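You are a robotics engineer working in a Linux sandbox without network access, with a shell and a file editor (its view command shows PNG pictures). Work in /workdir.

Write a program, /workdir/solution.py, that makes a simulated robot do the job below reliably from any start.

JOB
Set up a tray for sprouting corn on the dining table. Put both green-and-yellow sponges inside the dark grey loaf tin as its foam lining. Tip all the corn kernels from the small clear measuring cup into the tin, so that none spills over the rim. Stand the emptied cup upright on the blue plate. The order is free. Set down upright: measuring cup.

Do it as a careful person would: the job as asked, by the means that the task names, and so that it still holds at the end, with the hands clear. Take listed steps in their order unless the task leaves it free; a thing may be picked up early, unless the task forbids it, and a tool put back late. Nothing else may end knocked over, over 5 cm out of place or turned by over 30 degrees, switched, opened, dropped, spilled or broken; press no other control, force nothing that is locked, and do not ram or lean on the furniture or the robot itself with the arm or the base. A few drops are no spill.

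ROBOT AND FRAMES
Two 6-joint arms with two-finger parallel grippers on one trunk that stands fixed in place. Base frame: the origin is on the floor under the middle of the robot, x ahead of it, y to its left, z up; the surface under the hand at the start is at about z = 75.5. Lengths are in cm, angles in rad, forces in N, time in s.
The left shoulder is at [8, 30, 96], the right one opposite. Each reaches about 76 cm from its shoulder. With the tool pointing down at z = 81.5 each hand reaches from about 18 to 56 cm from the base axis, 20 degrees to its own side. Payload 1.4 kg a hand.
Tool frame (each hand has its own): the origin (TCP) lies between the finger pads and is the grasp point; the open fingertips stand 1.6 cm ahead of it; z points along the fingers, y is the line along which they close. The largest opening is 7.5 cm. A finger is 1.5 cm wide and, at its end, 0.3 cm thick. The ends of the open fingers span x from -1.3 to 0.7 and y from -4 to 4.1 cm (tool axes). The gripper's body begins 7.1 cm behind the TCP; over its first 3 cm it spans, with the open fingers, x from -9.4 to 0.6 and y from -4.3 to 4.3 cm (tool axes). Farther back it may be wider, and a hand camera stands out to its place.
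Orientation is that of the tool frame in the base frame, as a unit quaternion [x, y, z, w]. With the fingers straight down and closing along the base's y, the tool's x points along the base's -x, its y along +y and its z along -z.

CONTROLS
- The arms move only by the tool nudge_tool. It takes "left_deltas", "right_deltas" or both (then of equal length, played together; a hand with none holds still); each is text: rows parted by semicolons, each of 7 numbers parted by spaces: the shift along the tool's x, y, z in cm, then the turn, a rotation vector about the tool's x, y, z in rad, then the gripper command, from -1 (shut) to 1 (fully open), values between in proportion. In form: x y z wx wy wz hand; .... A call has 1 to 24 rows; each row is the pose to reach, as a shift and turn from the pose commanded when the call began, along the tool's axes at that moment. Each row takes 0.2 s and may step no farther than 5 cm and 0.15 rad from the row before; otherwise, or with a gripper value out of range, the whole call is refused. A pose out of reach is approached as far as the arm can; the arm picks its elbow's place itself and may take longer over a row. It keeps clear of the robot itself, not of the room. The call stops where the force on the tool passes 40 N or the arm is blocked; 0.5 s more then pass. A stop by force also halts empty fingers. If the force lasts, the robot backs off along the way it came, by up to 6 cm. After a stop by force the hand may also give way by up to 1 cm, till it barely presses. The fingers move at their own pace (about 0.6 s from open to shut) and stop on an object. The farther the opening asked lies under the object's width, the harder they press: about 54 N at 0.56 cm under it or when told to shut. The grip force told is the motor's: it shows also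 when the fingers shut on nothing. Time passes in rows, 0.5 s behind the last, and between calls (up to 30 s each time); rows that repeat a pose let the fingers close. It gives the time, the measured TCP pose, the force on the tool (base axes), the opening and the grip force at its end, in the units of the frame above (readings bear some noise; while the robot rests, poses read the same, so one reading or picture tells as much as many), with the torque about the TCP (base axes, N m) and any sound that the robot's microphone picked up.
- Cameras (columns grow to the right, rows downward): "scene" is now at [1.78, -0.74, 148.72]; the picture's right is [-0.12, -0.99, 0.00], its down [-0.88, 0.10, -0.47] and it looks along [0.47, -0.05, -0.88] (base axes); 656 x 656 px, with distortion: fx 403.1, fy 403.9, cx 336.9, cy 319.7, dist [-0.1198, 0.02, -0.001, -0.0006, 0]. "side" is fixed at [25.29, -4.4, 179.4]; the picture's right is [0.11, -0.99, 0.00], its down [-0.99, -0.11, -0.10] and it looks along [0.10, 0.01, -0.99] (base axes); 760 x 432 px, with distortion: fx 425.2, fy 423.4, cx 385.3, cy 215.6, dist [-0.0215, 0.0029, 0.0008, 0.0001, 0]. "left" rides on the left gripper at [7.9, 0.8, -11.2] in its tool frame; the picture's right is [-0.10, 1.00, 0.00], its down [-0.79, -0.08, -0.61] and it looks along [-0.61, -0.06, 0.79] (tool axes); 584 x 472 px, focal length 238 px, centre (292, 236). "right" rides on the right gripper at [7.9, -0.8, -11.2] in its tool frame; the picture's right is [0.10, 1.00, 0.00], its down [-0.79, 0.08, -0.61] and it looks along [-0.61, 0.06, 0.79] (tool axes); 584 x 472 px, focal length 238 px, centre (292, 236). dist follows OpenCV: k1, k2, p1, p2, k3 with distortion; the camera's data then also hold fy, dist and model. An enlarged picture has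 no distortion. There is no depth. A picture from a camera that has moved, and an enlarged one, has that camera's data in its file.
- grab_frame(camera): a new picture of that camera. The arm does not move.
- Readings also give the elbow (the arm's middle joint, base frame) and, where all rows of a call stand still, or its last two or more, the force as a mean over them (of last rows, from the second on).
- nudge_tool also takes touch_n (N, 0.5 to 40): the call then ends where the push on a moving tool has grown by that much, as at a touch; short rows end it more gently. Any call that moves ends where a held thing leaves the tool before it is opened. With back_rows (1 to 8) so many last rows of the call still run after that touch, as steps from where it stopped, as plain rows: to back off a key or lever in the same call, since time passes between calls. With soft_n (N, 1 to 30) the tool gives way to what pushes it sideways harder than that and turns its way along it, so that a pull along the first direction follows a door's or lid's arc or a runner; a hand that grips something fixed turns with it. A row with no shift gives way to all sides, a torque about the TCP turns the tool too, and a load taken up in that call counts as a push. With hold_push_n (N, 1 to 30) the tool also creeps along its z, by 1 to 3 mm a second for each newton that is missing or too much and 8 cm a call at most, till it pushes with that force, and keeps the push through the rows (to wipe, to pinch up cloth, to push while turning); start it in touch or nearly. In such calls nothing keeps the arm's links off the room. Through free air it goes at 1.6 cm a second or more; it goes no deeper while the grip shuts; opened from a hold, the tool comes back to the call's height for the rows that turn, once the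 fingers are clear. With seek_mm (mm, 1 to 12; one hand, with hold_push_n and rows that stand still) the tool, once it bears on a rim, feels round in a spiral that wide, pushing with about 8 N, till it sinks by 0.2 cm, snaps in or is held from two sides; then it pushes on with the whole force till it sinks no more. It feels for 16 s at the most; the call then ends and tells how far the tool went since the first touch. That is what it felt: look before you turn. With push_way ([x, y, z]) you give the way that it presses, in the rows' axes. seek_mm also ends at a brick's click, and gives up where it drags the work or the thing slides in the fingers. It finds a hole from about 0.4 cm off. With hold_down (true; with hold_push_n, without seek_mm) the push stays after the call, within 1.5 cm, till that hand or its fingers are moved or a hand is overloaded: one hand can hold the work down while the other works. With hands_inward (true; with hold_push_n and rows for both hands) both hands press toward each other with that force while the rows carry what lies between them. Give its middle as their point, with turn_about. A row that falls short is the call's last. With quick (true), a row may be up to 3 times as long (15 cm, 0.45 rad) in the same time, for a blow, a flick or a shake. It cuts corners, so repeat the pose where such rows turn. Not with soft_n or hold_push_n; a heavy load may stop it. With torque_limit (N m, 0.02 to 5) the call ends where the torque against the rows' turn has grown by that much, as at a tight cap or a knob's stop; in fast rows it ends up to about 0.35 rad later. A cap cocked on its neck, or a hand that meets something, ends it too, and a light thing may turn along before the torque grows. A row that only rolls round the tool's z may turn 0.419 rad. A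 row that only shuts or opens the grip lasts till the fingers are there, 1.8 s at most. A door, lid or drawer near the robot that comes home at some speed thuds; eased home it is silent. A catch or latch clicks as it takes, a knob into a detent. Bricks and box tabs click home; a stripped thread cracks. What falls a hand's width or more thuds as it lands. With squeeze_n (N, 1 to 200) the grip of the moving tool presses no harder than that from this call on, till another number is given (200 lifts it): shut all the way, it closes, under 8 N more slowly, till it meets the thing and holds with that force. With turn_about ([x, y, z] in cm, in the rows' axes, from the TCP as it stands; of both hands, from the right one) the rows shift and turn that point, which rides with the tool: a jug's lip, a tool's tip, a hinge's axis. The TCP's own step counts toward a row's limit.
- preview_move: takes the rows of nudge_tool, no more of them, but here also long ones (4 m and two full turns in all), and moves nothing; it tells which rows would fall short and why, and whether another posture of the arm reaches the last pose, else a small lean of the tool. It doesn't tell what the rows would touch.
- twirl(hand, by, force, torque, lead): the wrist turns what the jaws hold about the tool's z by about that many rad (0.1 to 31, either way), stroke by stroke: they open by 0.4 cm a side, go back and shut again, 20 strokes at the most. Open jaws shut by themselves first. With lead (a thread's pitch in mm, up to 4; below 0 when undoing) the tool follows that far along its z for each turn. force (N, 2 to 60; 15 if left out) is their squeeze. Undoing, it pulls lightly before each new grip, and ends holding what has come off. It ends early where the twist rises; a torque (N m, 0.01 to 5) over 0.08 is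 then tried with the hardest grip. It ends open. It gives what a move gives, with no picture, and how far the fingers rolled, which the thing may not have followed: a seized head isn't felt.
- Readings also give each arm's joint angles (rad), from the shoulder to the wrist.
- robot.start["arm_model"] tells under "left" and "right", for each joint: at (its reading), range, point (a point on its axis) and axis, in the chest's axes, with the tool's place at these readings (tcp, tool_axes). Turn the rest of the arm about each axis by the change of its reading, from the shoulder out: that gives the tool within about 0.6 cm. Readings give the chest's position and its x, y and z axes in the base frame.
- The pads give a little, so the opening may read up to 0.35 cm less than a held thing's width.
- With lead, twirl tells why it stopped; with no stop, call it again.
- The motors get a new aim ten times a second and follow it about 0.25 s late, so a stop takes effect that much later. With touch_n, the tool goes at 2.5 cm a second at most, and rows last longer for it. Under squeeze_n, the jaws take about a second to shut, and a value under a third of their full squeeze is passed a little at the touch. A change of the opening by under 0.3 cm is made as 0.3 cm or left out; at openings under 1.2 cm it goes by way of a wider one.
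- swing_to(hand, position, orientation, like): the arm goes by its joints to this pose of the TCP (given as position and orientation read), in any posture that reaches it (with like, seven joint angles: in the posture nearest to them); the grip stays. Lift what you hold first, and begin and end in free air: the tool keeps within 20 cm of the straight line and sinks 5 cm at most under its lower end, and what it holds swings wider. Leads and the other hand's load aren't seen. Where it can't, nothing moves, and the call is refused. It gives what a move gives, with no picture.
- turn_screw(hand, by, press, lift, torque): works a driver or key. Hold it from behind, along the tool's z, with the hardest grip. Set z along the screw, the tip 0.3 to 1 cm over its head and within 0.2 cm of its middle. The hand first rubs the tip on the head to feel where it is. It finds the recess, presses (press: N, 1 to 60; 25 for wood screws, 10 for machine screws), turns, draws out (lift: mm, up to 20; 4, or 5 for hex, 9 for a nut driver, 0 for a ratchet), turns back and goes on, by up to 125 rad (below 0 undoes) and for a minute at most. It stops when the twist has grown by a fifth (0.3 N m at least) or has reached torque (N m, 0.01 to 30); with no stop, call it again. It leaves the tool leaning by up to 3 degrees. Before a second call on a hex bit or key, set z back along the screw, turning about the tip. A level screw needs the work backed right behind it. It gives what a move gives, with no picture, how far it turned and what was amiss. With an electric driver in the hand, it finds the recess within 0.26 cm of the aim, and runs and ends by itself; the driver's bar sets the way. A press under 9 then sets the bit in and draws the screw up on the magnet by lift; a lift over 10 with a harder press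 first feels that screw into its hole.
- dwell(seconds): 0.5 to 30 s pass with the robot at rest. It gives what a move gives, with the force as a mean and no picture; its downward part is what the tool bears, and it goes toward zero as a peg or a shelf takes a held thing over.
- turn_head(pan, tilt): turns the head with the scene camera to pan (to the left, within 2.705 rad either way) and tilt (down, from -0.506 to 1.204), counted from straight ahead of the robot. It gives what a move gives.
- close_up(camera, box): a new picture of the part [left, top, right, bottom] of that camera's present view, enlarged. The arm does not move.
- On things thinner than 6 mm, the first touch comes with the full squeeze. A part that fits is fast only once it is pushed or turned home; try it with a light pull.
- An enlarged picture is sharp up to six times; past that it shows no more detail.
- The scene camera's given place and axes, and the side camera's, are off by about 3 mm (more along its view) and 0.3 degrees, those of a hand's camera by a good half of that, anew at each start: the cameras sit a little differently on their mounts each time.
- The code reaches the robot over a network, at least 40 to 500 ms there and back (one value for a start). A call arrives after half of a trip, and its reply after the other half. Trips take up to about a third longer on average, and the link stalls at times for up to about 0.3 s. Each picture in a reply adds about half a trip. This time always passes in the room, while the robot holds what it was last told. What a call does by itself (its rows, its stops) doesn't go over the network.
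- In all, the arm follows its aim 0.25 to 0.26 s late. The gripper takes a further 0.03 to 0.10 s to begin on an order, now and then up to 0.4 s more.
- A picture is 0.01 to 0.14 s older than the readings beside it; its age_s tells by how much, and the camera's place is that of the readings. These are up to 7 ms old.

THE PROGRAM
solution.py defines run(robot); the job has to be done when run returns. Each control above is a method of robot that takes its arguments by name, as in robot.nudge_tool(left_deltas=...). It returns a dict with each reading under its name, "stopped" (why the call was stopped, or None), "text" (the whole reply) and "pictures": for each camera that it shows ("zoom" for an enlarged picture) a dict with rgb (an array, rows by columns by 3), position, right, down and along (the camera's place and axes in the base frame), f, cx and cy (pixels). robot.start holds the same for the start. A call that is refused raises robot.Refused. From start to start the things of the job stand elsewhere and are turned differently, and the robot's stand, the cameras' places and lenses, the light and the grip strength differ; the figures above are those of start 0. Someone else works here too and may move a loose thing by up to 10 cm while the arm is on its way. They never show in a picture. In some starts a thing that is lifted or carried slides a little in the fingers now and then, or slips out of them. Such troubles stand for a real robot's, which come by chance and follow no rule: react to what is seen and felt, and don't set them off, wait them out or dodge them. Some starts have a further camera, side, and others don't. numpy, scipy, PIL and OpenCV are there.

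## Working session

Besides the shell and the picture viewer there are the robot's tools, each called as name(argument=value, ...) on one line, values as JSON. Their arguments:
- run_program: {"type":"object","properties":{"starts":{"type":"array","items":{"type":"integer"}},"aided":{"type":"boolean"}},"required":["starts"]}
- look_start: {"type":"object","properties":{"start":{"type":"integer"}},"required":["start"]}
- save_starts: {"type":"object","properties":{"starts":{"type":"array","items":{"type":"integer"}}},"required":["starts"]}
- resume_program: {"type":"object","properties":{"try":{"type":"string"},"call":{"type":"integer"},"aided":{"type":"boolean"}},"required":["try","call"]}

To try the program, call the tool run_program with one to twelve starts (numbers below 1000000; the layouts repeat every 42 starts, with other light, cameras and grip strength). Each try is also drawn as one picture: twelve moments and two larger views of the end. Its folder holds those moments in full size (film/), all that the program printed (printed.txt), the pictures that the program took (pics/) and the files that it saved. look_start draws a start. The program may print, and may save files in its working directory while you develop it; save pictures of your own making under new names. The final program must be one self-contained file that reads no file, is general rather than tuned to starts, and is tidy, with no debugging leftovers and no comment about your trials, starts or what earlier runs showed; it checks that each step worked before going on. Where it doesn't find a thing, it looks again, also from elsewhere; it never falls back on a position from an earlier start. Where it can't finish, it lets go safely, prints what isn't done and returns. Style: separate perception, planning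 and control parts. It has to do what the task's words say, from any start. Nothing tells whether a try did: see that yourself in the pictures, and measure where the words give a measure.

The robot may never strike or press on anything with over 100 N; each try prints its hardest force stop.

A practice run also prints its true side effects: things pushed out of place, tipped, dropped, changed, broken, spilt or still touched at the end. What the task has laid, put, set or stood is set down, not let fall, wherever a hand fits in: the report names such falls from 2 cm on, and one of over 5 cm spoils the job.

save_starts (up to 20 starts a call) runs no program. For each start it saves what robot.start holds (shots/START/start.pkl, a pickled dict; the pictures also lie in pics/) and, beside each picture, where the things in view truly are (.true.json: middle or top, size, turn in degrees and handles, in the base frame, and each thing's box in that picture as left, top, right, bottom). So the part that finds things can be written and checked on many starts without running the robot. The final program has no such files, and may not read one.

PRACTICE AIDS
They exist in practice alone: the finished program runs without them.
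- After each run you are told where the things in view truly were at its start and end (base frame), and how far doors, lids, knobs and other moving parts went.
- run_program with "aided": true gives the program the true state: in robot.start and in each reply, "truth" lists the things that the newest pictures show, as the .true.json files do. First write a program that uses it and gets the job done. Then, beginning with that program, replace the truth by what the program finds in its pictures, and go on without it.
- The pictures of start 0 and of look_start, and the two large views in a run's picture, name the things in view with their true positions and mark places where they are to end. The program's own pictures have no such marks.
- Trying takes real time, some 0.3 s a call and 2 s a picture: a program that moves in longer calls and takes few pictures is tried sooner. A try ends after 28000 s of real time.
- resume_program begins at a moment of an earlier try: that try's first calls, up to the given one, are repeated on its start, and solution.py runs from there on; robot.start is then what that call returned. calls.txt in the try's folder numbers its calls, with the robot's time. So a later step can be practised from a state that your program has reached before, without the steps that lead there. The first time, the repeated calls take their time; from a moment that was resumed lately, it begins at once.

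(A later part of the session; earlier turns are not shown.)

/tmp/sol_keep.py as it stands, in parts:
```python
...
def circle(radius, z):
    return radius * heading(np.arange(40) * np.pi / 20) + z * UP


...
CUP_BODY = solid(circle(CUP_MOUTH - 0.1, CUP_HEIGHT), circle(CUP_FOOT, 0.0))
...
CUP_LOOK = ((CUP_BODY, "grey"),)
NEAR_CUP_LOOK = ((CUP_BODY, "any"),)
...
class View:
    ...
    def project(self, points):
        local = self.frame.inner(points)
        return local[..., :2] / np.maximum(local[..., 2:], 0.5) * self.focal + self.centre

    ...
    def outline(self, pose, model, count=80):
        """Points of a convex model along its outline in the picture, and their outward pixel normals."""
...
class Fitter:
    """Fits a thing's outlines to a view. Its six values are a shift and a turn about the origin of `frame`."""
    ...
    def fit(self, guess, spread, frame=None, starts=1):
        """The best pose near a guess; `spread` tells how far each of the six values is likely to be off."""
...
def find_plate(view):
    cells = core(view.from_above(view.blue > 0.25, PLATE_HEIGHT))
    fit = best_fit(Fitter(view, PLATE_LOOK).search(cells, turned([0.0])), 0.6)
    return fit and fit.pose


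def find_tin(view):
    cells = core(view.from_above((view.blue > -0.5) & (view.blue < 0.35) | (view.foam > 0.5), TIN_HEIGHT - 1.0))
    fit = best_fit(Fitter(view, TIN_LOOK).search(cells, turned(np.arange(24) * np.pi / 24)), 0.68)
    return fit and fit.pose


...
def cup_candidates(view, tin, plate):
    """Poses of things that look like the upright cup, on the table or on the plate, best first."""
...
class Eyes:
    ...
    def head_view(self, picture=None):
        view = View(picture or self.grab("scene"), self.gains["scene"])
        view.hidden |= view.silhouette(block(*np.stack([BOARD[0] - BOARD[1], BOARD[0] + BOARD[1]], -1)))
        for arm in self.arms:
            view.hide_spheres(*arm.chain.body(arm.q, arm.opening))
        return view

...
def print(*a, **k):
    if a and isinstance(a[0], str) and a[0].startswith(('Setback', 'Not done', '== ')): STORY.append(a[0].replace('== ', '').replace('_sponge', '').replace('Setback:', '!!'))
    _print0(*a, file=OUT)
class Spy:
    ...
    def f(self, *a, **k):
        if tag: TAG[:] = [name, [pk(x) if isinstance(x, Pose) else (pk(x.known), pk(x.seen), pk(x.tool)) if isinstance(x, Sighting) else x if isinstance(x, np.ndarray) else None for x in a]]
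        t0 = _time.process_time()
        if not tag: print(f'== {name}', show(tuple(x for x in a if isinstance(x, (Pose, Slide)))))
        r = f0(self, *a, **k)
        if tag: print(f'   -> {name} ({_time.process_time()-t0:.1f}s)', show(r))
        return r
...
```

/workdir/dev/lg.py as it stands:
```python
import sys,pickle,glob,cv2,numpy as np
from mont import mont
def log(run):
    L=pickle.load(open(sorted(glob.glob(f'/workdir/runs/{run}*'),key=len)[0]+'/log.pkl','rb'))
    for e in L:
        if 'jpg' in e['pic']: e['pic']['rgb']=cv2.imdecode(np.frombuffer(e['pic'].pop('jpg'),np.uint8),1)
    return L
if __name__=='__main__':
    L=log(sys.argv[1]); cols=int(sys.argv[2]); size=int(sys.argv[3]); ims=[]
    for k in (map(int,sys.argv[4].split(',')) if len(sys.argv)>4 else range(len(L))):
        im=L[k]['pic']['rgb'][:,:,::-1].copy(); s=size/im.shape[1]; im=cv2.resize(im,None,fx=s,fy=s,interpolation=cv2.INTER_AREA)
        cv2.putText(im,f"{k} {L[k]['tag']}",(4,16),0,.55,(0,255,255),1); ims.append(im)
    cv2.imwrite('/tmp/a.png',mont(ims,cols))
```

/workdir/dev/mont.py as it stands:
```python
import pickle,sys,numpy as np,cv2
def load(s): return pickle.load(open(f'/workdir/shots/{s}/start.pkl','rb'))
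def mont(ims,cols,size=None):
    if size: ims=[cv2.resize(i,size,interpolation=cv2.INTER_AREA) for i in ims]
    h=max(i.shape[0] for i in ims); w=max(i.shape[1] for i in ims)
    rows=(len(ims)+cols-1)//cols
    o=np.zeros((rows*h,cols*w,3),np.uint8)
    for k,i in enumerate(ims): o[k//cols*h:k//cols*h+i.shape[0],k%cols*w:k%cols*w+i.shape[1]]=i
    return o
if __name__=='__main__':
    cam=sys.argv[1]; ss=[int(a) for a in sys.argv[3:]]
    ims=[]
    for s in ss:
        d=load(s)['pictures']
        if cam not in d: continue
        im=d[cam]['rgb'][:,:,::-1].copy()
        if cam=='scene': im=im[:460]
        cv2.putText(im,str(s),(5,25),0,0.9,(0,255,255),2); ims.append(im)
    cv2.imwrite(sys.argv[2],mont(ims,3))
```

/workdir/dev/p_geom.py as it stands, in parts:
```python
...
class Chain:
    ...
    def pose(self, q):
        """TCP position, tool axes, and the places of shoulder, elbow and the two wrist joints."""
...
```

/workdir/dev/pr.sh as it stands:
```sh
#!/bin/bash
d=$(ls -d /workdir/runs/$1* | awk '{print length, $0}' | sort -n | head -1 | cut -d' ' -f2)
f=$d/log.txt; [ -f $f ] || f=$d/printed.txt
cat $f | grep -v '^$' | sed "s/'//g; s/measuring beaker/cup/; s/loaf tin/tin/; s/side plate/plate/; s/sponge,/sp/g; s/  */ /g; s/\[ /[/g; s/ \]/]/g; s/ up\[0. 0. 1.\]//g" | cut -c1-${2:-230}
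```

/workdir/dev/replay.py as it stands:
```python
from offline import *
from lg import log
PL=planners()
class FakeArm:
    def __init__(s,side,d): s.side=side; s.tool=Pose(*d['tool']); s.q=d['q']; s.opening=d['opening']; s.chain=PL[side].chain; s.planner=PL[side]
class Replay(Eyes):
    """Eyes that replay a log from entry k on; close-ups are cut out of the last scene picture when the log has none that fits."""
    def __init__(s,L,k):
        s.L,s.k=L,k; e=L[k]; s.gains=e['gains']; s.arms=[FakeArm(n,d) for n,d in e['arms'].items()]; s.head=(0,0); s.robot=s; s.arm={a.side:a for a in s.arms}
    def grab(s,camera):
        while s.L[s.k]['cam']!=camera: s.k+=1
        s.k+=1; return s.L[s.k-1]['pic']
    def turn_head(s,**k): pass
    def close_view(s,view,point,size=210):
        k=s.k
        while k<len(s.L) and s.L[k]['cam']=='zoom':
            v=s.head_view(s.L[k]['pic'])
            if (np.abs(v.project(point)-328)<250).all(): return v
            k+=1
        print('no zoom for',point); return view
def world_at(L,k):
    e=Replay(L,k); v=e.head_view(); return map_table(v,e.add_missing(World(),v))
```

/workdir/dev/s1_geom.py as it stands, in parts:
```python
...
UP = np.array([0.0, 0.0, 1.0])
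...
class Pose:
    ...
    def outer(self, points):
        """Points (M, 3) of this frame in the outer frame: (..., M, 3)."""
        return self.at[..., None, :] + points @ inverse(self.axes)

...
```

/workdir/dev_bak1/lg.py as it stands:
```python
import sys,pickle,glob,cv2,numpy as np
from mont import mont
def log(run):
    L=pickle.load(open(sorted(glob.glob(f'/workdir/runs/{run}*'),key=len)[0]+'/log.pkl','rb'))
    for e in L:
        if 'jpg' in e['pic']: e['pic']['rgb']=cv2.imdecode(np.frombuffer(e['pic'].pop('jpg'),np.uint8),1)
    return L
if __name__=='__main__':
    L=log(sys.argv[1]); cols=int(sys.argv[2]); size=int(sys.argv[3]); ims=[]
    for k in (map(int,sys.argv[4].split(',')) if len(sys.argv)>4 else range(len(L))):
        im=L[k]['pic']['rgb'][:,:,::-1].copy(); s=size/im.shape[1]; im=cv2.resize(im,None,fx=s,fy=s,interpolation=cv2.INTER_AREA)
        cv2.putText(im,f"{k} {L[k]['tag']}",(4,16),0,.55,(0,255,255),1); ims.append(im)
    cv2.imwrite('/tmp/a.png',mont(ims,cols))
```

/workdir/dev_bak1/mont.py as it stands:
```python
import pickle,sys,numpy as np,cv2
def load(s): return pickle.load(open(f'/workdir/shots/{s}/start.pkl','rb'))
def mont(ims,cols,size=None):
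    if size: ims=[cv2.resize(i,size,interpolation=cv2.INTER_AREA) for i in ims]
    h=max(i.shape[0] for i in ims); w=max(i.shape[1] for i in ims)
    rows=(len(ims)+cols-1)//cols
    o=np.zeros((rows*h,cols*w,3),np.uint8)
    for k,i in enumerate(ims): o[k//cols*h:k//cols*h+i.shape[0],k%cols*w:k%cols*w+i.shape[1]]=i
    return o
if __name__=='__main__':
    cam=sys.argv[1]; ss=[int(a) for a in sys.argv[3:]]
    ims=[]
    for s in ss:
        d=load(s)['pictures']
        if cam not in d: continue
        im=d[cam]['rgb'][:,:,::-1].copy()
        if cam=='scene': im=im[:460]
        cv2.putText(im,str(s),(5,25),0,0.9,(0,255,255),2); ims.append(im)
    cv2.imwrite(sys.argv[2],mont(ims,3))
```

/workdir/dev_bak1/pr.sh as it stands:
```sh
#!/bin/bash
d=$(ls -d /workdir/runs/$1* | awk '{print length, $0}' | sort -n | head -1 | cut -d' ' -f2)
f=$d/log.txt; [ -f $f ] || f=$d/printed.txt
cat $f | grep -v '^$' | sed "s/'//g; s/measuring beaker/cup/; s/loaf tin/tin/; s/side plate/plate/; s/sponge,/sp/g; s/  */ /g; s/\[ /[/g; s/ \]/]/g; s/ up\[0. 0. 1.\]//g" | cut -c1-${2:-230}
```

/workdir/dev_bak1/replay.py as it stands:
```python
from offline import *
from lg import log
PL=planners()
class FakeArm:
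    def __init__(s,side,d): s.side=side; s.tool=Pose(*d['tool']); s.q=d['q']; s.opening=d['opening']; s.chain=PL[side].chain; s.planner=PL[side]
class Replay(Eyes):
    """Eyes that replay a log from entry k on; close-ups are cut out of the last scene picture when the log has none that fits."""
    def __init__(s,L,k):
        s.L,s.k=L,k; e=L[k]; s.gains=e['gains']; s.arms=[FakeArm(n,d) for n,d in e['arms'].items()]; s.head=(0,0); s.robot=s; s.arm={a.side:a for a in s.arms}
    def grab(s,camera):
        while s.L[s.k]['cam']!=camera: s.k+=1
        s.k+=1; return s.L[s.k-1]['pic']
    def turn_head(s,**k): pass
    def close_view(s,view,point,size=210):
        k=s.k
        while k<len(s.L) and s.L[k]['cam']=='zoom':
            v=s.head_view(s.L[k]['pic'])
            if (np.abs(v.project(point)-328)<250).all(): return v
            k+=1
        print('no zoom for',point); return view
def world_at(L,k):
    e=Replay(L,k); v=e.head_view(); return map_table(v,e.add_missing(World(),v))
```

run_program(starts=[42,43,44,46,48,49,50,51,52,53,55,56], aided=true)

```text
start 42: the program ran to its end; ended at 156 s after 90 calls; force stops 0; side effects: sponge is still touched; picture: runs/027_start42/film.png
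truly, at the start (base frame, cm): sponge middle [41.9, 4.7, 77.1]; loaf tin middle [57.3, -4.9, 79.0], turned -135.0 degrees; sponge middle [73.5, 9.7, 77.1]; measuring beaker middle [49.4, -22.0, 79.3], turned 39.0 degrees; side plate middle [29.1, -14.3, 76.6], turned 34.0 degrees; salt shaker middle [59.3, -32.0, 81.5], turned -135.0 degrees; pepper shaker middle [62.9, -35.6, 81.5], turned -135.0 degrees; serving turntable middle [68.6, -26.2, 77.7], turned to -0.0 degrees (shut 0.0, open 360.0)
truly, at the end (base frame, cm): sponge middle [54.3, -8.0, 78.1]; loaf tin middle [57.3, -5.0, 79.0], turned -135.0 degrees; sponge middle [58.4, 17.0, 77.1]; measuring beaker middle [49.4, -22.0, 79.3], turned 39.0 degrees; side plate middle [29.1, -14.3, 76.6], turned 34.0 degrees; juice glass middle [88.4, 10.6, 80.0], turned -135.0 degrees; dining chair middle [57.5, 41.5, 51.7], turned 45.0 degrees; serving turntable middle [68.6, -26.2, 77.7], turned to -0.0 degrees (shut 0.0, open 360.0)
truly, parts that move: serving turntable turns from 0 (shut) to 360 (open) degrees: -0 at the start, -0 to -0 on the way, -0 at the end
take lay release slide slide take !! the left arm was stopped: stopped in row 1 (left hand): the held thing left the tool; the commanded pose is now the measured one. let_go CRASH ValueError('`rotations` must be a sequence of at least 2 rotations.')

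start 43: the program ran to its end; ended at 238 s after 134 calls; force stops 0; side effects: none; picture: runs/027_start43/film.png
truly, at the start (base frame, cm): sponge middle [41.5, 2.6, 77.1]; loaf tin middle [57.3, -4.9, 79.0], turned -135.0 degrees; sponge middle [77.6, 16.6, 77.1]; measuring beaker middle [47.2, -20.9, 79.3], turned 93.0 degrees; side plate middle [27.4, -13.2, 76.6], turned 45.0 degrees; salt shaker middle [59.3, -32.0, 81.5], turned -135.0 degrees; pepper shaker middle [62.9, -35.6, 81.5], turned -135.0 degrees; serving turntable middle [68.6, -26.2, 77.7], turned to -0.0 degrees (shut 0.0, open 360.0)
truly, at the end (base frame, cm): sponge middle [54.2, -8.1, 78.0]; loaf tin middle [57.3, -5.0, 79.0], turned -135.0 degrees; sponge middle [60.5, -1.8, 78.0]; measuring beaker middle [27.4, -13.8, 79.8], turned 99.0 degrees; side plate middle [27.4, -13.2, 76.6], turned 45.0 degrees
truly, parts that move: serving turntable turns from 0 (shut) to 360 (open) degrees: -0 at the start, -0 to -0 on the way, -0 at the end
take lay release slide take lay release take_cup pour stand_cup

start 44: the program ran to its end; ended at 151 s after 111 calls; force stops 0; side effects: none; picture: runs/027_start44/film.png
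truly, at the start (base frame, cm): sponge middle [33.6, 40.2, 77.1]; loaf tin middle [49.0, 37.0, 79.0], turned -90.0 degrees; sponge middle [46.6, 60.2, 77.1]; measuring beaker middle [53.4, 19.3, 79.3], turned -19.0 degrees; side plate middle [36.3, 10.2, 76.6], turned -16.0 degrees; salt shaker middle [69.5, 19.3, 81.5], turned -90.0 degrees; serving turntable middle [72.0, 30.0, 77.7], turned to -0.0 degrees (shut 0.0, open 360.0); pepper shaker middle [74.7, 19.3, 81.5], turned -90.0 degrees
truly, at the end (base frame, cm): sponge middle [49.0, 32.3, 78.1]; loaf tin middle [49.0, 37.0, 79.0], turned -90.0 degrees; sponge middle [49.0, 40.9, 78.1]; measuring beaker middle [37.4, 10.0, 79.8], turned -59.0 degrees; side plate middle [36.3, 10.2, 76.6], turned -16.0 degrees
truly, parts that move: serving turntable turns from 0 (shut) to 360 (open) degrees: -0 at the start, -0 to -0 on the way, -0 at the end
take lay release take lay release take_cup pour stand_cup

start 46: the program ran to its end; ended at 185 s after 115 calls; force stops 0; side effects: none; picture: runs/027_start46/film.png
truly, at the start (base frame, cm): sponge middle [28.0, 29.3, 77.1]; loaf tin middle [48.1, 35.7, 79.0], turned -99.0 degrees; sponge middle [58.2, 58.8, 77.1]; measuring beaker middle [52.2, 18.1, 79.3], turned 92.0 degrees; side plate middle [32.0, 11.0, 76.6], turned -90.0 degrees; salt shaker middle [64.5, 19.3, 81.5], turned -90.0 degrees; serving turntable middle [67.0, 30.0, 77.7], turned to -0.0 degrees (shut 0.0, open 360.0); pepper shaker middle [69.7, 19.3, 81.5], turned -90.0 degrees; juice glass middle [55.0, 70.0, 80.0], turned -90.0 degrees
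truly, at the end (base frame, cm): sponge middle [47.3, 31.3, 78.1]; loaf tin middle [48.1, 35.7, 79.0], turned -99.0 degrees; sponge middle [48.8, 40.2, 78.1]; measuring beaker middle [31.9, 11.7, 79.8], turned -43.0 degrees; side plate middle [32.0, 11.0, 76.6], turned -90.0 degrees
truly, parts that move: serving turntable turns from 0 (shut) to 360 (open) degrees: -0 at the start, -0 to -0 on the way, -0 at the end
take lay release take lay release take_cup pour stand_cup

start 48: the program ran to its end; ended at 239 s after 156 calls; force stops 0; side effects: none; picture: runs/027_start48/film.png
truly, at the start (base frame, cm): sponge middle [42.8, 8.0, 77.1]; loaf tin middle [57.3, 2.1, 79.0], turned -135.0 degrees; sponge middle [75.8, 22.2, 77.1]; measuring beaker middle [52.2, -16.5, 79.3], turned -59.0 degrees; side plate middle [29.0, -6.6, 76.6], turned 53.0 degrees; salt shaker middle [59.3, -24.9, 81.5], turned -135.0 degrees; pepper shaker middle [62.9, -28.5, 81.5], turned -135.0 degrees; serving turntable middle [68.6, -19.1, 77.7], turned to -0.0 degrees (shut 0.0, open 360.0)
truly, at the end (base frame, cm): sponge middle [54.2, -1.0, 78.1]; loaf tin middle [57.3, 2.1, 79.0], turned -135.0 degrees; sponge middle [60.3, 5.2, 78.0]; measuring beaker middle [29.8, -6.8, 79.8], turned -63.0 degrees; side plate middle [29.0, -6.6, 76.6], turned 53.0 degrees
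truly, parts that move: serving turntable turns from 0 (shut) to 360 (open) degrees: -0 at the start, -0 to -0 on the way, -0 at the end
take lay release slide slide take lay release take_cup pour stand_cup

start 49: the program ran to its end; ended at 133 s after 76 calls; force stops 1, the hardest at 51 N; side effects: spare sponge on the floor; sponge is still touched; picture: runs/027_start49/film.png
truly, at the start (base frame, cm): sponge middle [28.4, 29.1, 77.1]; loaf tin middle [44.0, 37.0, 79.0], turned -90.0 degrees; sponge middle [53.0, 58.4, 77.1]; measuring beaker middle [53.6, 17.8, 79.3], turned -24.0 degrees; side plate middle [32.0, 11.0, 76.6], turned -90.0 degrees; salt shaker middle [64.5, 19.3, 81.5], turned -90.0 degrees; serving turntable middle [67.0, 30.0, 77.7], turned to -0.0 degrees (shut 0.0, open 360.0); pepper shaker middle [69.7, 19.3, 81.5], turned -90.0 degrees; juice glass middle [55.0, 70.0, 80.0], turned -90.0 degrees
truly, at the end (base frame, cm): sponge middle [7.7, 45.2, 1.6]; loaf tin middle [37.8, 37.0, 79.0], turned -87.0 degrees; sponge middle [53.3, 50.0, 77.1]; measuring beaker middle [53.6, 17.8, 79.3], turned -24.0 degrees; side plate middle [32.0, 11.0, 76.6], turned -90.0 degrees; juice glass middle [55.0, 70.0, 80.0], turned -90.0 degrees; serving turntable middle [67.0, 30.0, 77.7], turned to -0.0 degrees (shut 0.0, open 360.0); turntable foot middle [67.0, 30.0, 76.2], turned -90.0 degrees; salt shaker middle [64.5, 19.3, 81.5], turned -90.0 degrees; pepper shaker middle [69.7, 19.3, 81.5], turned -90.0 degrees; woven place mat middle [88.9, 72.9, 75.7], its own corners [[73.7, 94.8, 75.7], [73.9, 52.6, 75.8], [103.5, 51.6, 75.7], [103.3, 93.9, 75.7]], 100% lying open
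truly, parts that move: serving turntable turns from 0 (shut) to 360 (open) degrees: -0 at the start, -0 to -0 on the way, -0 at the end
take lay !! the tin is not where it was. let_go look_round_tin slide take !! the left arm was stopped: stopped in row 1 (left hand): the held thing left the tool; the commanded pose is now the measured one. let_go CRASH ValueError('`rotations` must be a sequence of at least 2 rotations.')

start 50: the program ran to its end; ended at 191 s after 137 calls; force stops 0; side effects: none; picture: runs/027_start50/film.png
truly, at the start (base frame, cm): sponge middle [44.3, 0.7, 77.1]; loaf tin middle [57.3, -4.9, 79.0], turned -135.0 degrees; sponge middle [72.6, 12.1, 77.1]; measuring beaker middle [51.3, -25.2, 79.3], turned -172.0 degrees; side plate middle [29.4, -15.4, 76.6], turned -152.0 degrees; salt shaker middle [59.3, -32.0, 81.5], turned -135.0 degrees; pepper shaker middle [62.9, -35.6, 81.5], turned -135.0 degrees; serving turntable middle [68.6, -26.2, 77.7], turned to -0.0 degrees (shut 0.0, open 360.0)
truly, at the end (base frame, cm): sponge middle [54.3, -8.0, 78.1]; loaf tin middle [57.3, -4.9, 79.0], turned -135.0 degrees; sponge middle [60.7, -1.6, 78.1]; measuring beaker middle [29.7, -14.7, 79.8], turned -167.0 degrees; side plate middle [29.4, -15.4, 76.6], turned -152.0 degrees
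truly, parts that move: serving turntable turns from 0 (shut) to 360 (open) degrees: -0 at the start, -0 to -0 on the way, -0 at the end
take lay release slide take lay release take_cup pour stand_cup

start 51: the program ran to its end; ended at 250 s after 176 calls; force stops 0; side effects: none; picture: runs/027_start51/film.png
truly, at the start (base frame, cm): sponge middle [31.4, 32.7, 77.1]; loaf tin middle [49.0, 37.0, 79.0], turned -90.0 degrees; sponge middle [60.6, 59.5, 77.1]; measuring beaker middle [53.4, 19.4, 79.3], turned 12.0 degrees; side plate middle [36.3, 10.0, 76.6], turned 69.0 degrees; salt shaker middle [69.5, 19.3, 81.5], turned -90.0 degrees; serving turntable middle [72.0, 30.0, 77.7], turned to -0.0 degrees (shut 0.0, open 360.0); pepper shaker middle [74.7, 19.3, 81.5], turned -90.0 degrees
truly, at the end (base frame, cm): sponge middle [49.0, 32.3, 78.1]; loaf tin middle [49.0, 37.0, 79.0], turned -90.0 degrees; sponge middle [49.0, 40.8, 78.1]; measuring beaker middle [36.5, 9.2, 79.8], turned -111.0 degrees; side plate middle [36.3, 10.0, 76.6], turned 69.0 degrees
truly, parts that move: serving turntable turns from 0 (shut) to 360 (open) degrees: -0 at the start, -0 to -0 on the way, -0 at the end
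take lay release take !! a sponge is not where it was. let_go slide take !! a sponge is not where it was. let_go take !! a sponge is not where it was. let_go take lay release take_cup pour stand_cup

start 52: the program ran to its end; ended at 226 s after 154 calls; force stops 0; side effects: none; picture: runs/027_start52/film.png
truly, at the start (base frame, cm): sponge middle [48.7, 6.2, 77.1]; loaf tin middle [57.3, -4.9, 79.0], turned -135.0 degrees; sponge middle [73.1, 9.9, 77.1]; measuring beaker middle [46.0, -20.9, 79.3], turned -157.0 degrees; side plate middle [30.4, -14.8, 76.6], turned -135.0 degrees; salt shaker middle [59.3, -32.0, 81.5], turned -135.0 degrees; pepper shaker middle [62.9, -35.6, 81.5], turned -135.0 degrees; serving turntable middle [68.6, -26.2, 77.7], turned to -0.0 degrees (shut 0.0, open 360.0)
truly, at the end (base frame, cm): sponge middle [54.2, -8.0, 78.1]; loaf tin middle [57.3, -4.9, 79.0], turned -135.0 degrees; sponge middle [60.8, -1.5, 78.0]; measuring beaker middle [30.1, -14.5, 79.8], turned -145.0 degrees; side plate middle [30.4, -14.8, 76.6], turned -135.0 degrees
truly, parts that move: serving turntable turns from 0 (shut) to 360 (open) degrees: -0 at the start, -0 to -0 on the way, -0 at the end
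take lay release slide slide take lay release take_cup pour stand_cup

start 53: the program ran to its end; ended at 170 s after 116 calls; force stops 0; side effects: none; picture: runs/027_start53/film.png
truly, at the start (base frame, cm): sponge middle [26.5, 44.6, 77.1]; loaf tin middle [44.0, 42.0, 79.0], turned -90.0 degrees; sponge middle [47.6, 62.4, 77.1]; measuring beaker middle [50.9, 23.2, 79.3], turned 131.0 degrees; side plate middle [30.1, 15.3, 76.6], turned 176.0 degrees; salt shaker middle [64.5, 24.3, 81.5], turned -90.0 degrees; serving turntable middle [67.0, 35.0, 77.7], turned to -0.0 degrees (shut 0.0, open 360.0); pepper shaker middle [69.7, 24.3, 81.5], turned -90.0 degrees
truly, at the end (base frame, cm): sponge middle [44.0, 37.2, 78.1]; loaf tin middle [44.0, 42.0, 79.0], turned -90.0 degrees; sponge middle [44.0, 46.0, 78.1]; measuring beaker middle [29.9, 15.0, 79.8], turned -10.0 degrees; side plate middle [30.1, 15.3, 76.6], turned 176.0 degrees
truly, parts that move: serving turntable turns from 0 (shut) to 360 (open) degrees: -0 at the start, -0 to -0 on the way, -0 at the end
take lay release take lay release take_cup pour stand_cup

start 55: the program ran to its end; ended at 23 s after 20 calls; force stops 0; side effects: spare sponge is still touched; picture: runs/027_start55/film.png
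truly, at the start (base frame, cm): sponge middle [30.6, 40.3, 77.1]; loaf tin middle [44.0, 37.0, 79.0], turned -90.0 degrees; sponge middle [53.7, 59.7, 77.1]; measuring beaker middle [48.9, 18.5, 79.3], turned 136.0 degrees; side plate middle [31.2, 9.8, 76.6], turned 78.0 degrees; salt shaker middle [64.5, 19.3, 81.5], turned -90.0 degrees; serving turntable middle [67.0, 30.0, 77.7], turned to -0.0 degrees (shut 0.0, open 360.0); pepper shaker middle [69.7, 19.3, 81.5], turned -90.0 degrees; juice glass middle [55.0, 70.0, 80.0], turned -90.0 degrees
truly, at the end (base frame, cm): sponge middle [30.4, 40.4, 77.1]; loaf tin middle [44.0, 37.0, 79.0], turned -90.0 degrees; sponge middle [53.7, 59.7, 77.1]; measuring beaker middle [48.9, 18.5, 79.3], turned 136.0 degrees; side plate middle [31.2, 9.8, 76.6], turned 78.0 degrees; serving turntable middle [67.0, 30.0, 77.7], turned to -0.0 degrees (shut 0.0, open 360.0); juice glass middle [55.0, 70.0, 80.0], turned -90.0 degrees; salt shaker middle [64.5, 19.3, 81.5], turned -90.0 degrees; pepper shaker middle [69.7, 19.3, 81.5], turned -90.0 degrees
truly, parts that move: serving turntable turns from 0 (shut) to 360 (open) degrees: -0 at the start, -0 to -0 on the way, -0 at the end
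take !! the left arm was stopped: stopped in row 1 (left hand): the held thing left the tool; the commanded pose is now the measured one. let_go CRASH ValueError('`rotations` must be a sequence of at least 2 rotations.')

start 56: the program ran to its end; ended at 129 s after 112 calls; force stops 0; side effects: none; picture: runs/027_start56/film.png
truly, at the start (base frame, cm): sponge middle [26.9, 33.2, 77.1]; loaf tin middle [46.3, 44.1, 79.0], turned -87.0 degrees; sponge middle [48.8, 64.7, 77.1]; measuring beaker middle [49.7, 23.1, 79.3], turned -84.0 degrees; side plate middle [31.8, 14.7, 76.6], turned 13.0 degrees; salt shaker middle [64.5, 24.3, 81.5], turned -90.0 degrees; serving turntable middle [67.0, 35.0, 77.7], turned to -0.0 degrees (shut 0.0, open 360.0); pepper shaker middle [69.7, 24.3, 81.5], turned -90.0 degrees
truly, at the end (base frame, cm): sponge middle [46.5, 39.5, 78.1]; loaf tin middle [46.3, 44.1, 79.0], turned -87.0 degrees; sponge middle [46.1, 48.4, 78.1]; measuring beaker middle [49.7, 23.1, 79.3], turned -84.0 degrees; side plate middle [31.8, 14.7, 76.6], turned 13.0 degrees
truly, parts that move: serving turntable turns from 0 (shut) to 360 (open) degrees: -0 at the start, -0 to -0 on the way, -0 at the end
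take lay release take lay release Not done: the cup was not found.
```

```bash
cd /workdir/dev; ./pr.sh 027_start49 330 | grep -v "fits\|zoom" | sed -n 4,60p | sed 's/, (cup.*//; s/ F\[[^]]*\]//' | cut -c1-210 | awk '/straddle/{next} {print}' | sed -n '1,4p;16,50p'
```

```text
 t6.1 left n18 at[27.55 44.72 132.52] off[0.08 0.05 -0.56] [-0.5 0.8 -0.4] w7.49 gf0.0 room0.64
 t10.3 right n17 at[27.68 -44.92 132.55] off[0.21 -0.23 -0.53] [0.2 1.5 -0.1] w7.49 gf0.0 room0.64
 shot 3 scene survey [(sp [28.4, 29.1, 77.1], 78.7, -104), (tin, [44.0, 37.0, 79.0], 0, -90.0), (sp [53.0, 58.4, 77.1], 78.7, 125)
 -> survey (1.3s) tin [44.87 37.17 75.5] yaw90 | plate [32.59 10.93 75.5] yaw-0 | cup [54.49 17.87 75.5] yaw-0 corn True | sp [53.7 58.68 77.1] yaw126 | sp [29.09 29.06 77.1] yaw76
 shot 10 left sponge [(sp [28.4, 29.1, 77.1], 78.7, -104), (tin, [44.0, 37.0, 79.0], 0, -90.0), (sp [53.0, 58.4, 77.1], 78.7, 125)
 -> sponge (0.1s) seen [28.22 28.75 77.38] yaw74 up[-0.03 0.05 1.] upright [28.18 28.81 77.38] shift [-0.91 -0.25 0.28] moved False
 t28.9 left n1 at[28.12 28.88 78.65] off[0.15 0.03 0.16] [0.3 -0.1 -0.1] w4.88 gf5.2 room0.46
 t30.9 left n6 at[27.79 28.83 88.23] off[-0.33 -0.05 -0.42] [0. 0.9 -0.] w4.88 gf3.9 room0.66
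 shot 11 left held_sponge [(sp [27.8, 29.2, 86.4], 88.1, -104), (tin, [44.0, 37.0, 79.0], 0, -90.0), (sp [53.0, 58.4, 77.1], 78.7, 125)
 -> held_sponge (0.1s) [0.58 -0. 1.51] yaw-180 up[-0.32 0. -0.95]
== lay_sponge ([0.58 -0. 1.51] yaw-180 up[-0.32 0. -0.95])
 t36.3 left n15 at[44.65 32.71 89.16] off[-0.28 -0.06 0.05] [0.1 0.2 0.3] w4.88 gf4.7 room0.83
 shot 12 left held_sponge [(sp [44.5, 32.5, 87.3], 89.1, -178), (tin, [44.0, 37.0, 79.0], 0, -90.0), (sp [53.0, 58.4, 77.1], 78.7, 125)
 -> held_sponge (0.1s) [0.46 -0. 1.72] yaw-180 up[-0.31 0. -0.95]
 shot 13 left tin [(sp [44.5, 32.5, 87.3], 89.1, -178), (tin, [44.0, 37.0, 79.0], 0, -90.0), (sp [53.0, 58.4, 77.1], 78.7, 125)
 -> tin (0.1s) seen [45.15 37.17 75.83] yaw89 up[-0.04 -0.01 1.] upright [44.62 37.04 75.77] shift [-0.24 -0.13 0.27] moved False
 t38.9 left n3 at[44.64 32.61 87.8] off[-0.04 -0.09 -0.34] [-0. 1.1 0.3] w4.88 gf4.4 room0.93
 shot 14 left tin [(sp [44.5, 32.5, 85.8], 87.6, 180), (tin, [37.1, 37.0, 79.0], 0, -90.0), (sp [53.0, 58.4, 77.1], 78.7, 125)
 -> tin (0.1s) seen [38.19 37.4 75.75] yaw89 up[-0.01 -0.01 1.] upright [38.12 37.31 75.75] shift [-6.75 0.14 0.25] moved True
Setback: the tin is not where it was.
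== let_go ()
 TEXT left joints allow a turn about the tools z of: [3.665, -0.524] / stops so far: 1, the hardest at 51 N / stopped in row 20 (left hand): the force on the tool passed its limit at 51 N (the readings are from
 t44.3 left n20 at[28.15 28.85 84.48] off[0. 0. 0.] [0. 0. 0.] w5.18 gf4.1 room0.58
 t45.6 left n1 at[28.24 28.86 84.5] off[0.09 0.01 0.02] [-0.1 -0.2 -0.1] w7.46 gf0.0 room0.58
 t47.4 left n5 at[28.37 28.85 90.02] off[0.13 -0.01 -0.98] [0.1 0.1 -0.1] w7.46 gf0.1 room0.56
 t52.5 left n21 at[27.23 44.71 132.24] off[-0.24 0.04 -0.84] [-0.9 -0.5 0.1] w7.46 gf0.1 room0.64
 shot 15 scene survey [(sp [7.7, 45.2, 1.6], 3.2, -73), (tin, [37.8, 37.0, 79.0], 0, -87.0), (sp [53.0, 58.4, 77.1], 78.7, 125)
 shot 18 scene survey [(sp [7.7, 45.2, 1.6], 3.2, -73), (tin, [37.8, 37.0, 79.0], 0, -87.0), (sp [53.0, 58.4, 77.1], 78.7, 125)
 shot 20 scene survey [(sp [7.7, 45.2, 1.6], 3.2, -73), (tin, [37.8, 37.0, 79.0], 0, -87.0), (sp [53.0, 58.4, 77.1], 78.7, 125)
 -> survey (1.6s) tin [38.68 37.08 75.5] yaw93 | plate [32.58 10.93 75.5] yaw0 | cup [54.49 17.87 75.5] yaw-0 corn True | sp [52.26 57.09 79.04] yaw-53 up[0.01 -0.02 1.]
== look_round_tin ()
 t66.5 left n14 at[46.69 38.74 95.48] off[0.2 -0.04 -0.02] [0.1 -1.7 0.4] w7.46 gf0.2 room0.45
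 shot 22 left sponges_round [(sp [7.7, 45.2, 1.6], 3.2, -73), (tin, [37.8, 37.0, 79.0], 0, -87.0), (sp [53.0, 58.4, 77.1], 78.7, 125)
 -> sponges_round (0.1s) ([52.26 57.09 79.04] yaw-53 up[0.01 -0.02 1.])
 t70.7 left n14 at[27.18 44.71 132.37] off[-0.29 0.04 -0.71] [-0.2 -0.4 0.] w7.46 gf0.0 room0.64
== slide_sponge ([52.26 57.09 79.04] yaw-53 up[0.01 -0.02 1.], Slide above=True from [51.68 57.76 82.13] to [53.01 47.05 81.85] end [53.49 47.17 78.78] yaw-53 up[0.01 -0.02 1.])
 t75.0 left n1 at[27.14 44.73 132.38] off[-0.33 0.06 -0.7] [-0.1 -0.6 -0.1] w0.0 gf37.0 room0.64
 t79.6 left n19 at[52.09 57.92 88.33] off[0.41 0.16 0.2] [0.4 -1.5 0.3] w0.0 gf37.9 room0.35
 shot 23 left sponge [(sp [7.7, 45.2, 1.6], 3.2, -73), (tin, [37.8, 37.0, 79.0], 0, -87.0), (sp [53.0, 58.4, 77.1], 78.7, 125)
```

```bash
cd /workdir/dev; ./pr.sh 027_start51 330 | grep -v "zoom" | awk '/== take_sp/{n++} n>=2 && n<=4' | sed 's/, (cup.*//; s/ F\[[^]]*\]//; s/(tin, [^)]*), //; s/ off\[.*//; s/-> survey.*corn True/-> survey/' | cut -c1-170 | head -50; ./pr.sh 027_start56 300 | grep "survey" | sed -n 1,9p | cut -c1-200
```

```text
== take_sponge ([60.38 59.24 77.1] yaw57, [58.77 56.71 78.35] yaw-123 up[0.31 0.48 -0.82])
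 t53.6 left n18 at[58.45 56.8 85.43]
 shot 22 left sponge [(sp [49.0, 32.3, 78.1], 79.7, 180), (sp [60.6, 59.5, 77.1], 78.7, -123)
 fits [(0.98, 1.0), (0.89, 1.0)]
 -> sponge (0.1s) seen [60.42 59.17 77.85] yaw58 up[-0.01 -0. 1.] upright [60.34 59.13 77.82] shift [-0.04 -0.11 0.72] moved False
 t55.4 left n4 at[59.24 56.82 82.21]
 shot 23 left sponge [(sp [49.0, 32.3, 78.1], 79.7, 180), (sp [60.6, 59.5, 77.1], 78.7, -123)
 fits [(0.97, 1.0), (0.89, 1.0)]
 -> sponge (0.2s) seen [60.45 59.22 77.67] yaw58 up[-0.01 -0.01 1.] upright [60.39 59.18 77.64] shift [0.01 -0.05 0.54] moved False
 t57.2 left n4 at[58.71 56.59 79.82]
 shot 24 left sponge [(sp [49.0, 32.3, 78.1], 79.7, 180), (sp [60.6, 59.5, 77.1], 78.7, -123)
 fits [(0.71, 0.85), (0.63, 0.84)]
 -> sponge (0.1s) seen [60.56 59.49 77.57] yaw58 up[-0.01 -0.01 1.] upright [60.53 59.47 77.51] shift [0.15 0.23 0.41] moved False
 t58.8 left n3 at[58.74 56.74 78.61]
 shot 25 left sponge [(sp [49.0, 32.3, 78.1], 79.7, 180), (sp [60.6, 59.5, 77.1], 78.7, -123)
 fits [(0.0, 0.8), (0.0, 0.76)]
 -> sponge (0.2s) None
Setback: a sponge is not where it was.
== let_go ()
 t60.9 left n5 at[58.35 56.6 83.96]
 t65.2 left n18 at[27.55 44.75 133.23]
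 shot 26 scene survey [(sp [49.0, 32.3, 78.1], 79.7, 180), (sp [60.6, 59.5, 77.1], 78.7, -123)
 -> survey | sp [60.38 59.23 77.1] yaw57 | sp [49.2 32.47 77.75] yaw0 up[0.04 -0.02 1.]
== slide_sponge ([60.38 59.23 77.1] yaw57, Slide above=True from [60.23 60.61 79.95] to [57.64 56.56 79.95] end [58.23 55.86 77.1] yaw57)
 t72.4 left n1 at[27.47 44.79 133.04]
 t78.9 left n26 at[60.06 60.84 86.36]
 shot 30 left sponge [(sp [49.0, 32.3, 78.1], 79.7, 180), (sp [60.6, 59.5, 77.1], 78.7, -123)
 fits [(0.96, 1.0), (0.84, 1.0)]
 -> sponge (0.1s) seen [60.2 60.14 77.87] yaw57 up[0.01 -0.01 1.] upright [60.29 60.04 77.88] shift [-0.09 0.81 0.78] moved False
 t80.7 left n4 at[60.55 61.37 82.84]
 t81.8 left n2 at[59.98 61.23 81.74]
 shot 31 left sponge [(sp [49.0, 32.3, 78.1], 79.7, 180), (sp [60.6, 59.5, 77.1], 78.7, -123)
 fits [(0.91, 0.78), (0.75, 0.79)]
 -> sponge (0.1s) seen [60.06 60.25 77.72] yaw57 up[0. -0.01 1.] upright [60.07 60.2 77.74] shift [-0.31 0.96 0.64] moved False
 t83.9 left n5 at[60.39 61.66 80.28]
 shot 32 left sponge [(sp [49.0, 32.3, 78.1], 79.7, 180), (sp [60.7, 59.6, 77.2], 78.9, 57)
 fits [(0.85, 0.72), (0.71, 0.74)]
 -> sponge (0.1s) seen [60.05 60.45 77.69] yaw58 up[0. -0.01 1.] upright [60.06 60.44 77.69] shift [-0.32 1.2 0.59] moved False
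 t86.5 left n8 at[58.57 58.85 80.18]
 t88.1 left n5 at[58.13 58.78 85.45]
 t94.4 left n25 at[27.65 44.89 133.09]
 shot 33 scene survey [(sp [49.0, 32.3, 78.1], 79.7, 180), (sp [58.0, 56.9, 77.1], 78.7, 51)
 -> survey | sp [57.85 56.72 77.1] yaw52 | sp [49.2 32.47 77.75] yaw0 up[0.04 -0.02 1.]
== take_sponge ([57.85 56.72 77.1] yaw52, [56.63 55.14 78.39] yaw-128 up[0.31 0.4 -0.87])
 t98.6 left n1 at[27.63 44.89 133.08]
 t102.6 left n17 at[56.64 55.49 85.51]
 shot 37 left sponge [(sp [49.0, 32.3, 78.1], 79.7, 180), (sp [58.0, 56.9, 77.1], 78.7, 51)
 fits [(0.96, 1.0), (0.86, 1.0)]
 -> sponge (0.1s) seen [57.77 56.68 77.87] yaw52 up[-0.01 -0. 1.] upright [57.73 56.67 77.87] shift [-0.11 -0.05 0.77] moved False
 t104.4 left n4 at[56.71 55.11 82.33]
 shot 3 scene survey [(sp [26.9, 33.2, 77.1], 78.7, 117), (tin, [46.3, 44.1, 79.0], 0, -87.0), (sp [48.8, 64.7, 77.1], 78.7, -13), (cup, [49.7, 23.1, 79.3], 0, -84.0), (plate, [31.8, 14.7, 76.6], 0, 1
 shot 4 zoom survey 
 shot 5 zoom survey 
 shot 6 zoom survey 
 shot 7 zoom survey 
 shot 8 zoom survey 
 shot 9 scene survey [(sp [26.9, 33.2, 77.1], 78.7, 117), (tin, [46.3, 44.1, 79.0], 0, -87.0), (sp [48.8, 64.7, 77.1], 78.7, -13), (cup, [49.7, 23.1, 79.3], 0, -84.0), (plate, [31.8, 14.7, 76.6], 0, 1
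 shot 10 zoom survey 
 shot 11 zoom survey 
```

```bash
cd /workdir/dev; python3 lg.py 027_start51 3 420 23,24,25; cp /tmp/a.png /tmp/b.png; python3 lg.py 027_start56 3 420 3,4,5; python3 -c "
from PIL import Image
a=Image.open('/tmp/b.png'); b=Image.open('/tmp/a.png'); im=Image.new('RGB',(a.size[0],a.size[1]+b.size[1])); im.paste(a,(0,0)); im.paste(b,(0,a.size[1])); im.save('/tmp/a.png')"
```

```text
(no output)
```

View /tmp/a.png

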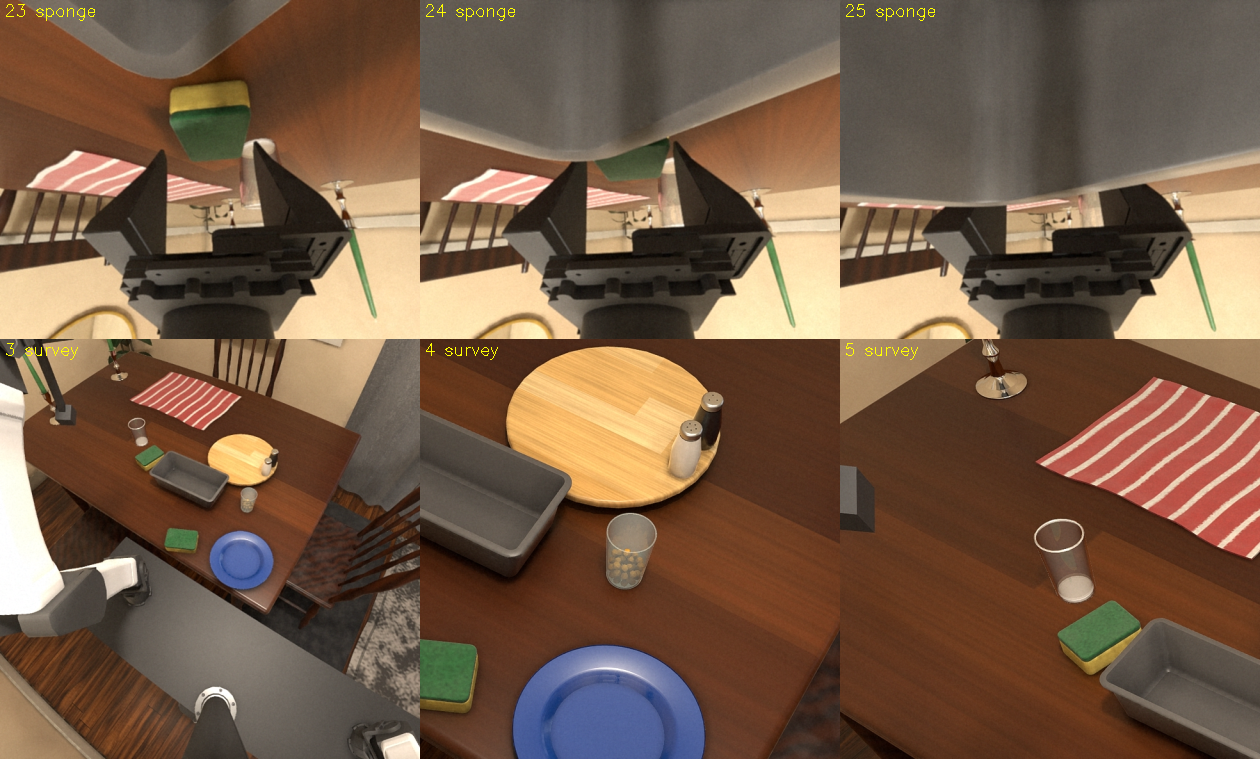

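```bash
cd /workdir/dev; cat > t31.py <<'E'
from replay import *
import glob,os
def cupq(run,show=False):
    L=log(run); k=3; R=Replay(L,k); v=R.head_view(); tin=find_tin(v); plate=find_plate(v)
    tr=[t for t in L[k]['truth'] if t['name']=='measuring beaker'][0]['centre']
    o=[]
    for c in cup_candidates(v,tin,plate)[:3]:
        d=np.linalg.norm(c.at[:2]-tr[:2])
        k2=R.k
        cl=None
        while L[k2]['cam']=='zoom':
            z=R.head_view(L[k2]['pic'])
            if (np.abs(z.project(c.at+3.75*UP)-328)<150).all(): cl=z; break
            k2+=1
        if cl is None: o.append(f'd{d:.0f} nozoom'); continue
        fs=[Fitter(cl,look).fit(c,[0.3,0.3,0,0,0,0]) for look in (CUP_LOOK,NEAR_CUP_LOOK)]
        o.append(f'd{d:.1f} '+' '.join(f'{f.quality:.2f}' for f in fs))
        if show:
            im=np.clip(cl.rgb,0,255).astype(np.uint8)[:,:,::-1].copy(); 
            for p in cl.project(fs[0].pose.outer(cl.outline(fs[0].pose,CUP_BODY)[0])): cv2.circle(im,tuple(int(u) for u in p),1,(0,255,0),-1)
            g=np.clip((cl.cues['grey']+2.5)*100,0,255).astype(np.uint8)
            cv2.imwrite('/tmp/a.png',np.hstack([im,cv2.cvtColor(g,cv2.COLOR_GRAY2BGR)])[200:460]); show=False
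    print(run,R.gains['scene'],' | '.join(o))
for p in sorted(glob.glob('/workdir/runs/02[67]*/log.pkl')): r=p.split('/')[-2]; cupq(r,r.endswith('56'))
E
python3 t31.py
```

```text
026_start45 [1.   0.98 1.02] d1.0 0.88 1.00 | d50 nozoom | d14.9 0.42 0.59
026_start47 [0.97 1.   1.03] d0.8 0.91 1.00 | d48.0 0.33 0.57 | d50 nozoom
026_start54 [1.01 1.   0.99] d0.7 0.74 1.00 | d51.1 0.30 0.59 | d28 nozoom
026_start60 [0.96 0.99 1.05] d0.8 0.86 0.99 | d48.9 0.26 0.51 | d65 nozoom
026_start66 [0.98 1.   1.02] d0.9 0.95 1.00 | d0.7 0.96 1.00 | d48.1 0.30 0.54
026_start67 [0.97 0.99 1.04] d1.2 0.93 1.00 | d49.0 0.31 0.54 | d44 nozoom
026_start68 [0.95 1.   1.06] d0.2 0.89 1.00 | d65 nozoom | d51.1 0.33 0.42
026_start82 [1.06 0.99 0.96] d0.3 0.91 1.00 | d49.6 0.33 0.50 | d31 nozoom
027_start42 [0.98 1.   1.02] d0.6 0.82 1.00 | d49.4 0.26 0.36 | d66 nozoom
027_start43 [0.97 1.   1.03] d0.7 0.94 1.00 | d50.5 0.35 0.50 | d68 nozoom
027_start44 [0.98 1.   1.02] d0.9 0.91 1.00 | d51.0 0.31 0.59 | d39 nozoom
027_start46 [0.97 0.99 1.04] d0.3 0.84 1.00 | d50.4 0.44 0.53 | d26 nozoom
027_start48 [1.02 0.99 0.99] d1.1 0.88 0.99 | d49.1 0.35 0.54 | d64 nozoom
027_start49 [0.99 0.99 1.02] d0.7 0.95 1.00 | d51.1 0.25 0.47 | d26 nozoom
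027_start50 [0.95 0.99 1.06] d0.4 1.00 1.00 | d50 nozoom | d63 nozoom
027_start51 [0.96 0.99 1.05] d0.3 0.96 1.00 | d49.4 0.26 0.49 | d41 nozoom
027_start52 [0.99 1.   1.01] d0.5 0.97 1.00 | d0.3 0.95 1.00 | d51.3 0.39 0.54
027_start53 [0.97 1.   1.03] d0.7 0.91 1.00 | d76 nozoom | d49.0 0.39 0.53
027_start55 [0.98 0.98 1.03] d0.1 0.82 1.00 | d50.6 0.30 0.57 | d28 nozoom
027_start56 [0.93 1.   1.08] d0.5 0.62 0.95 | d51.9 0.36 0.57 | d42.8 0.38 0.56
```

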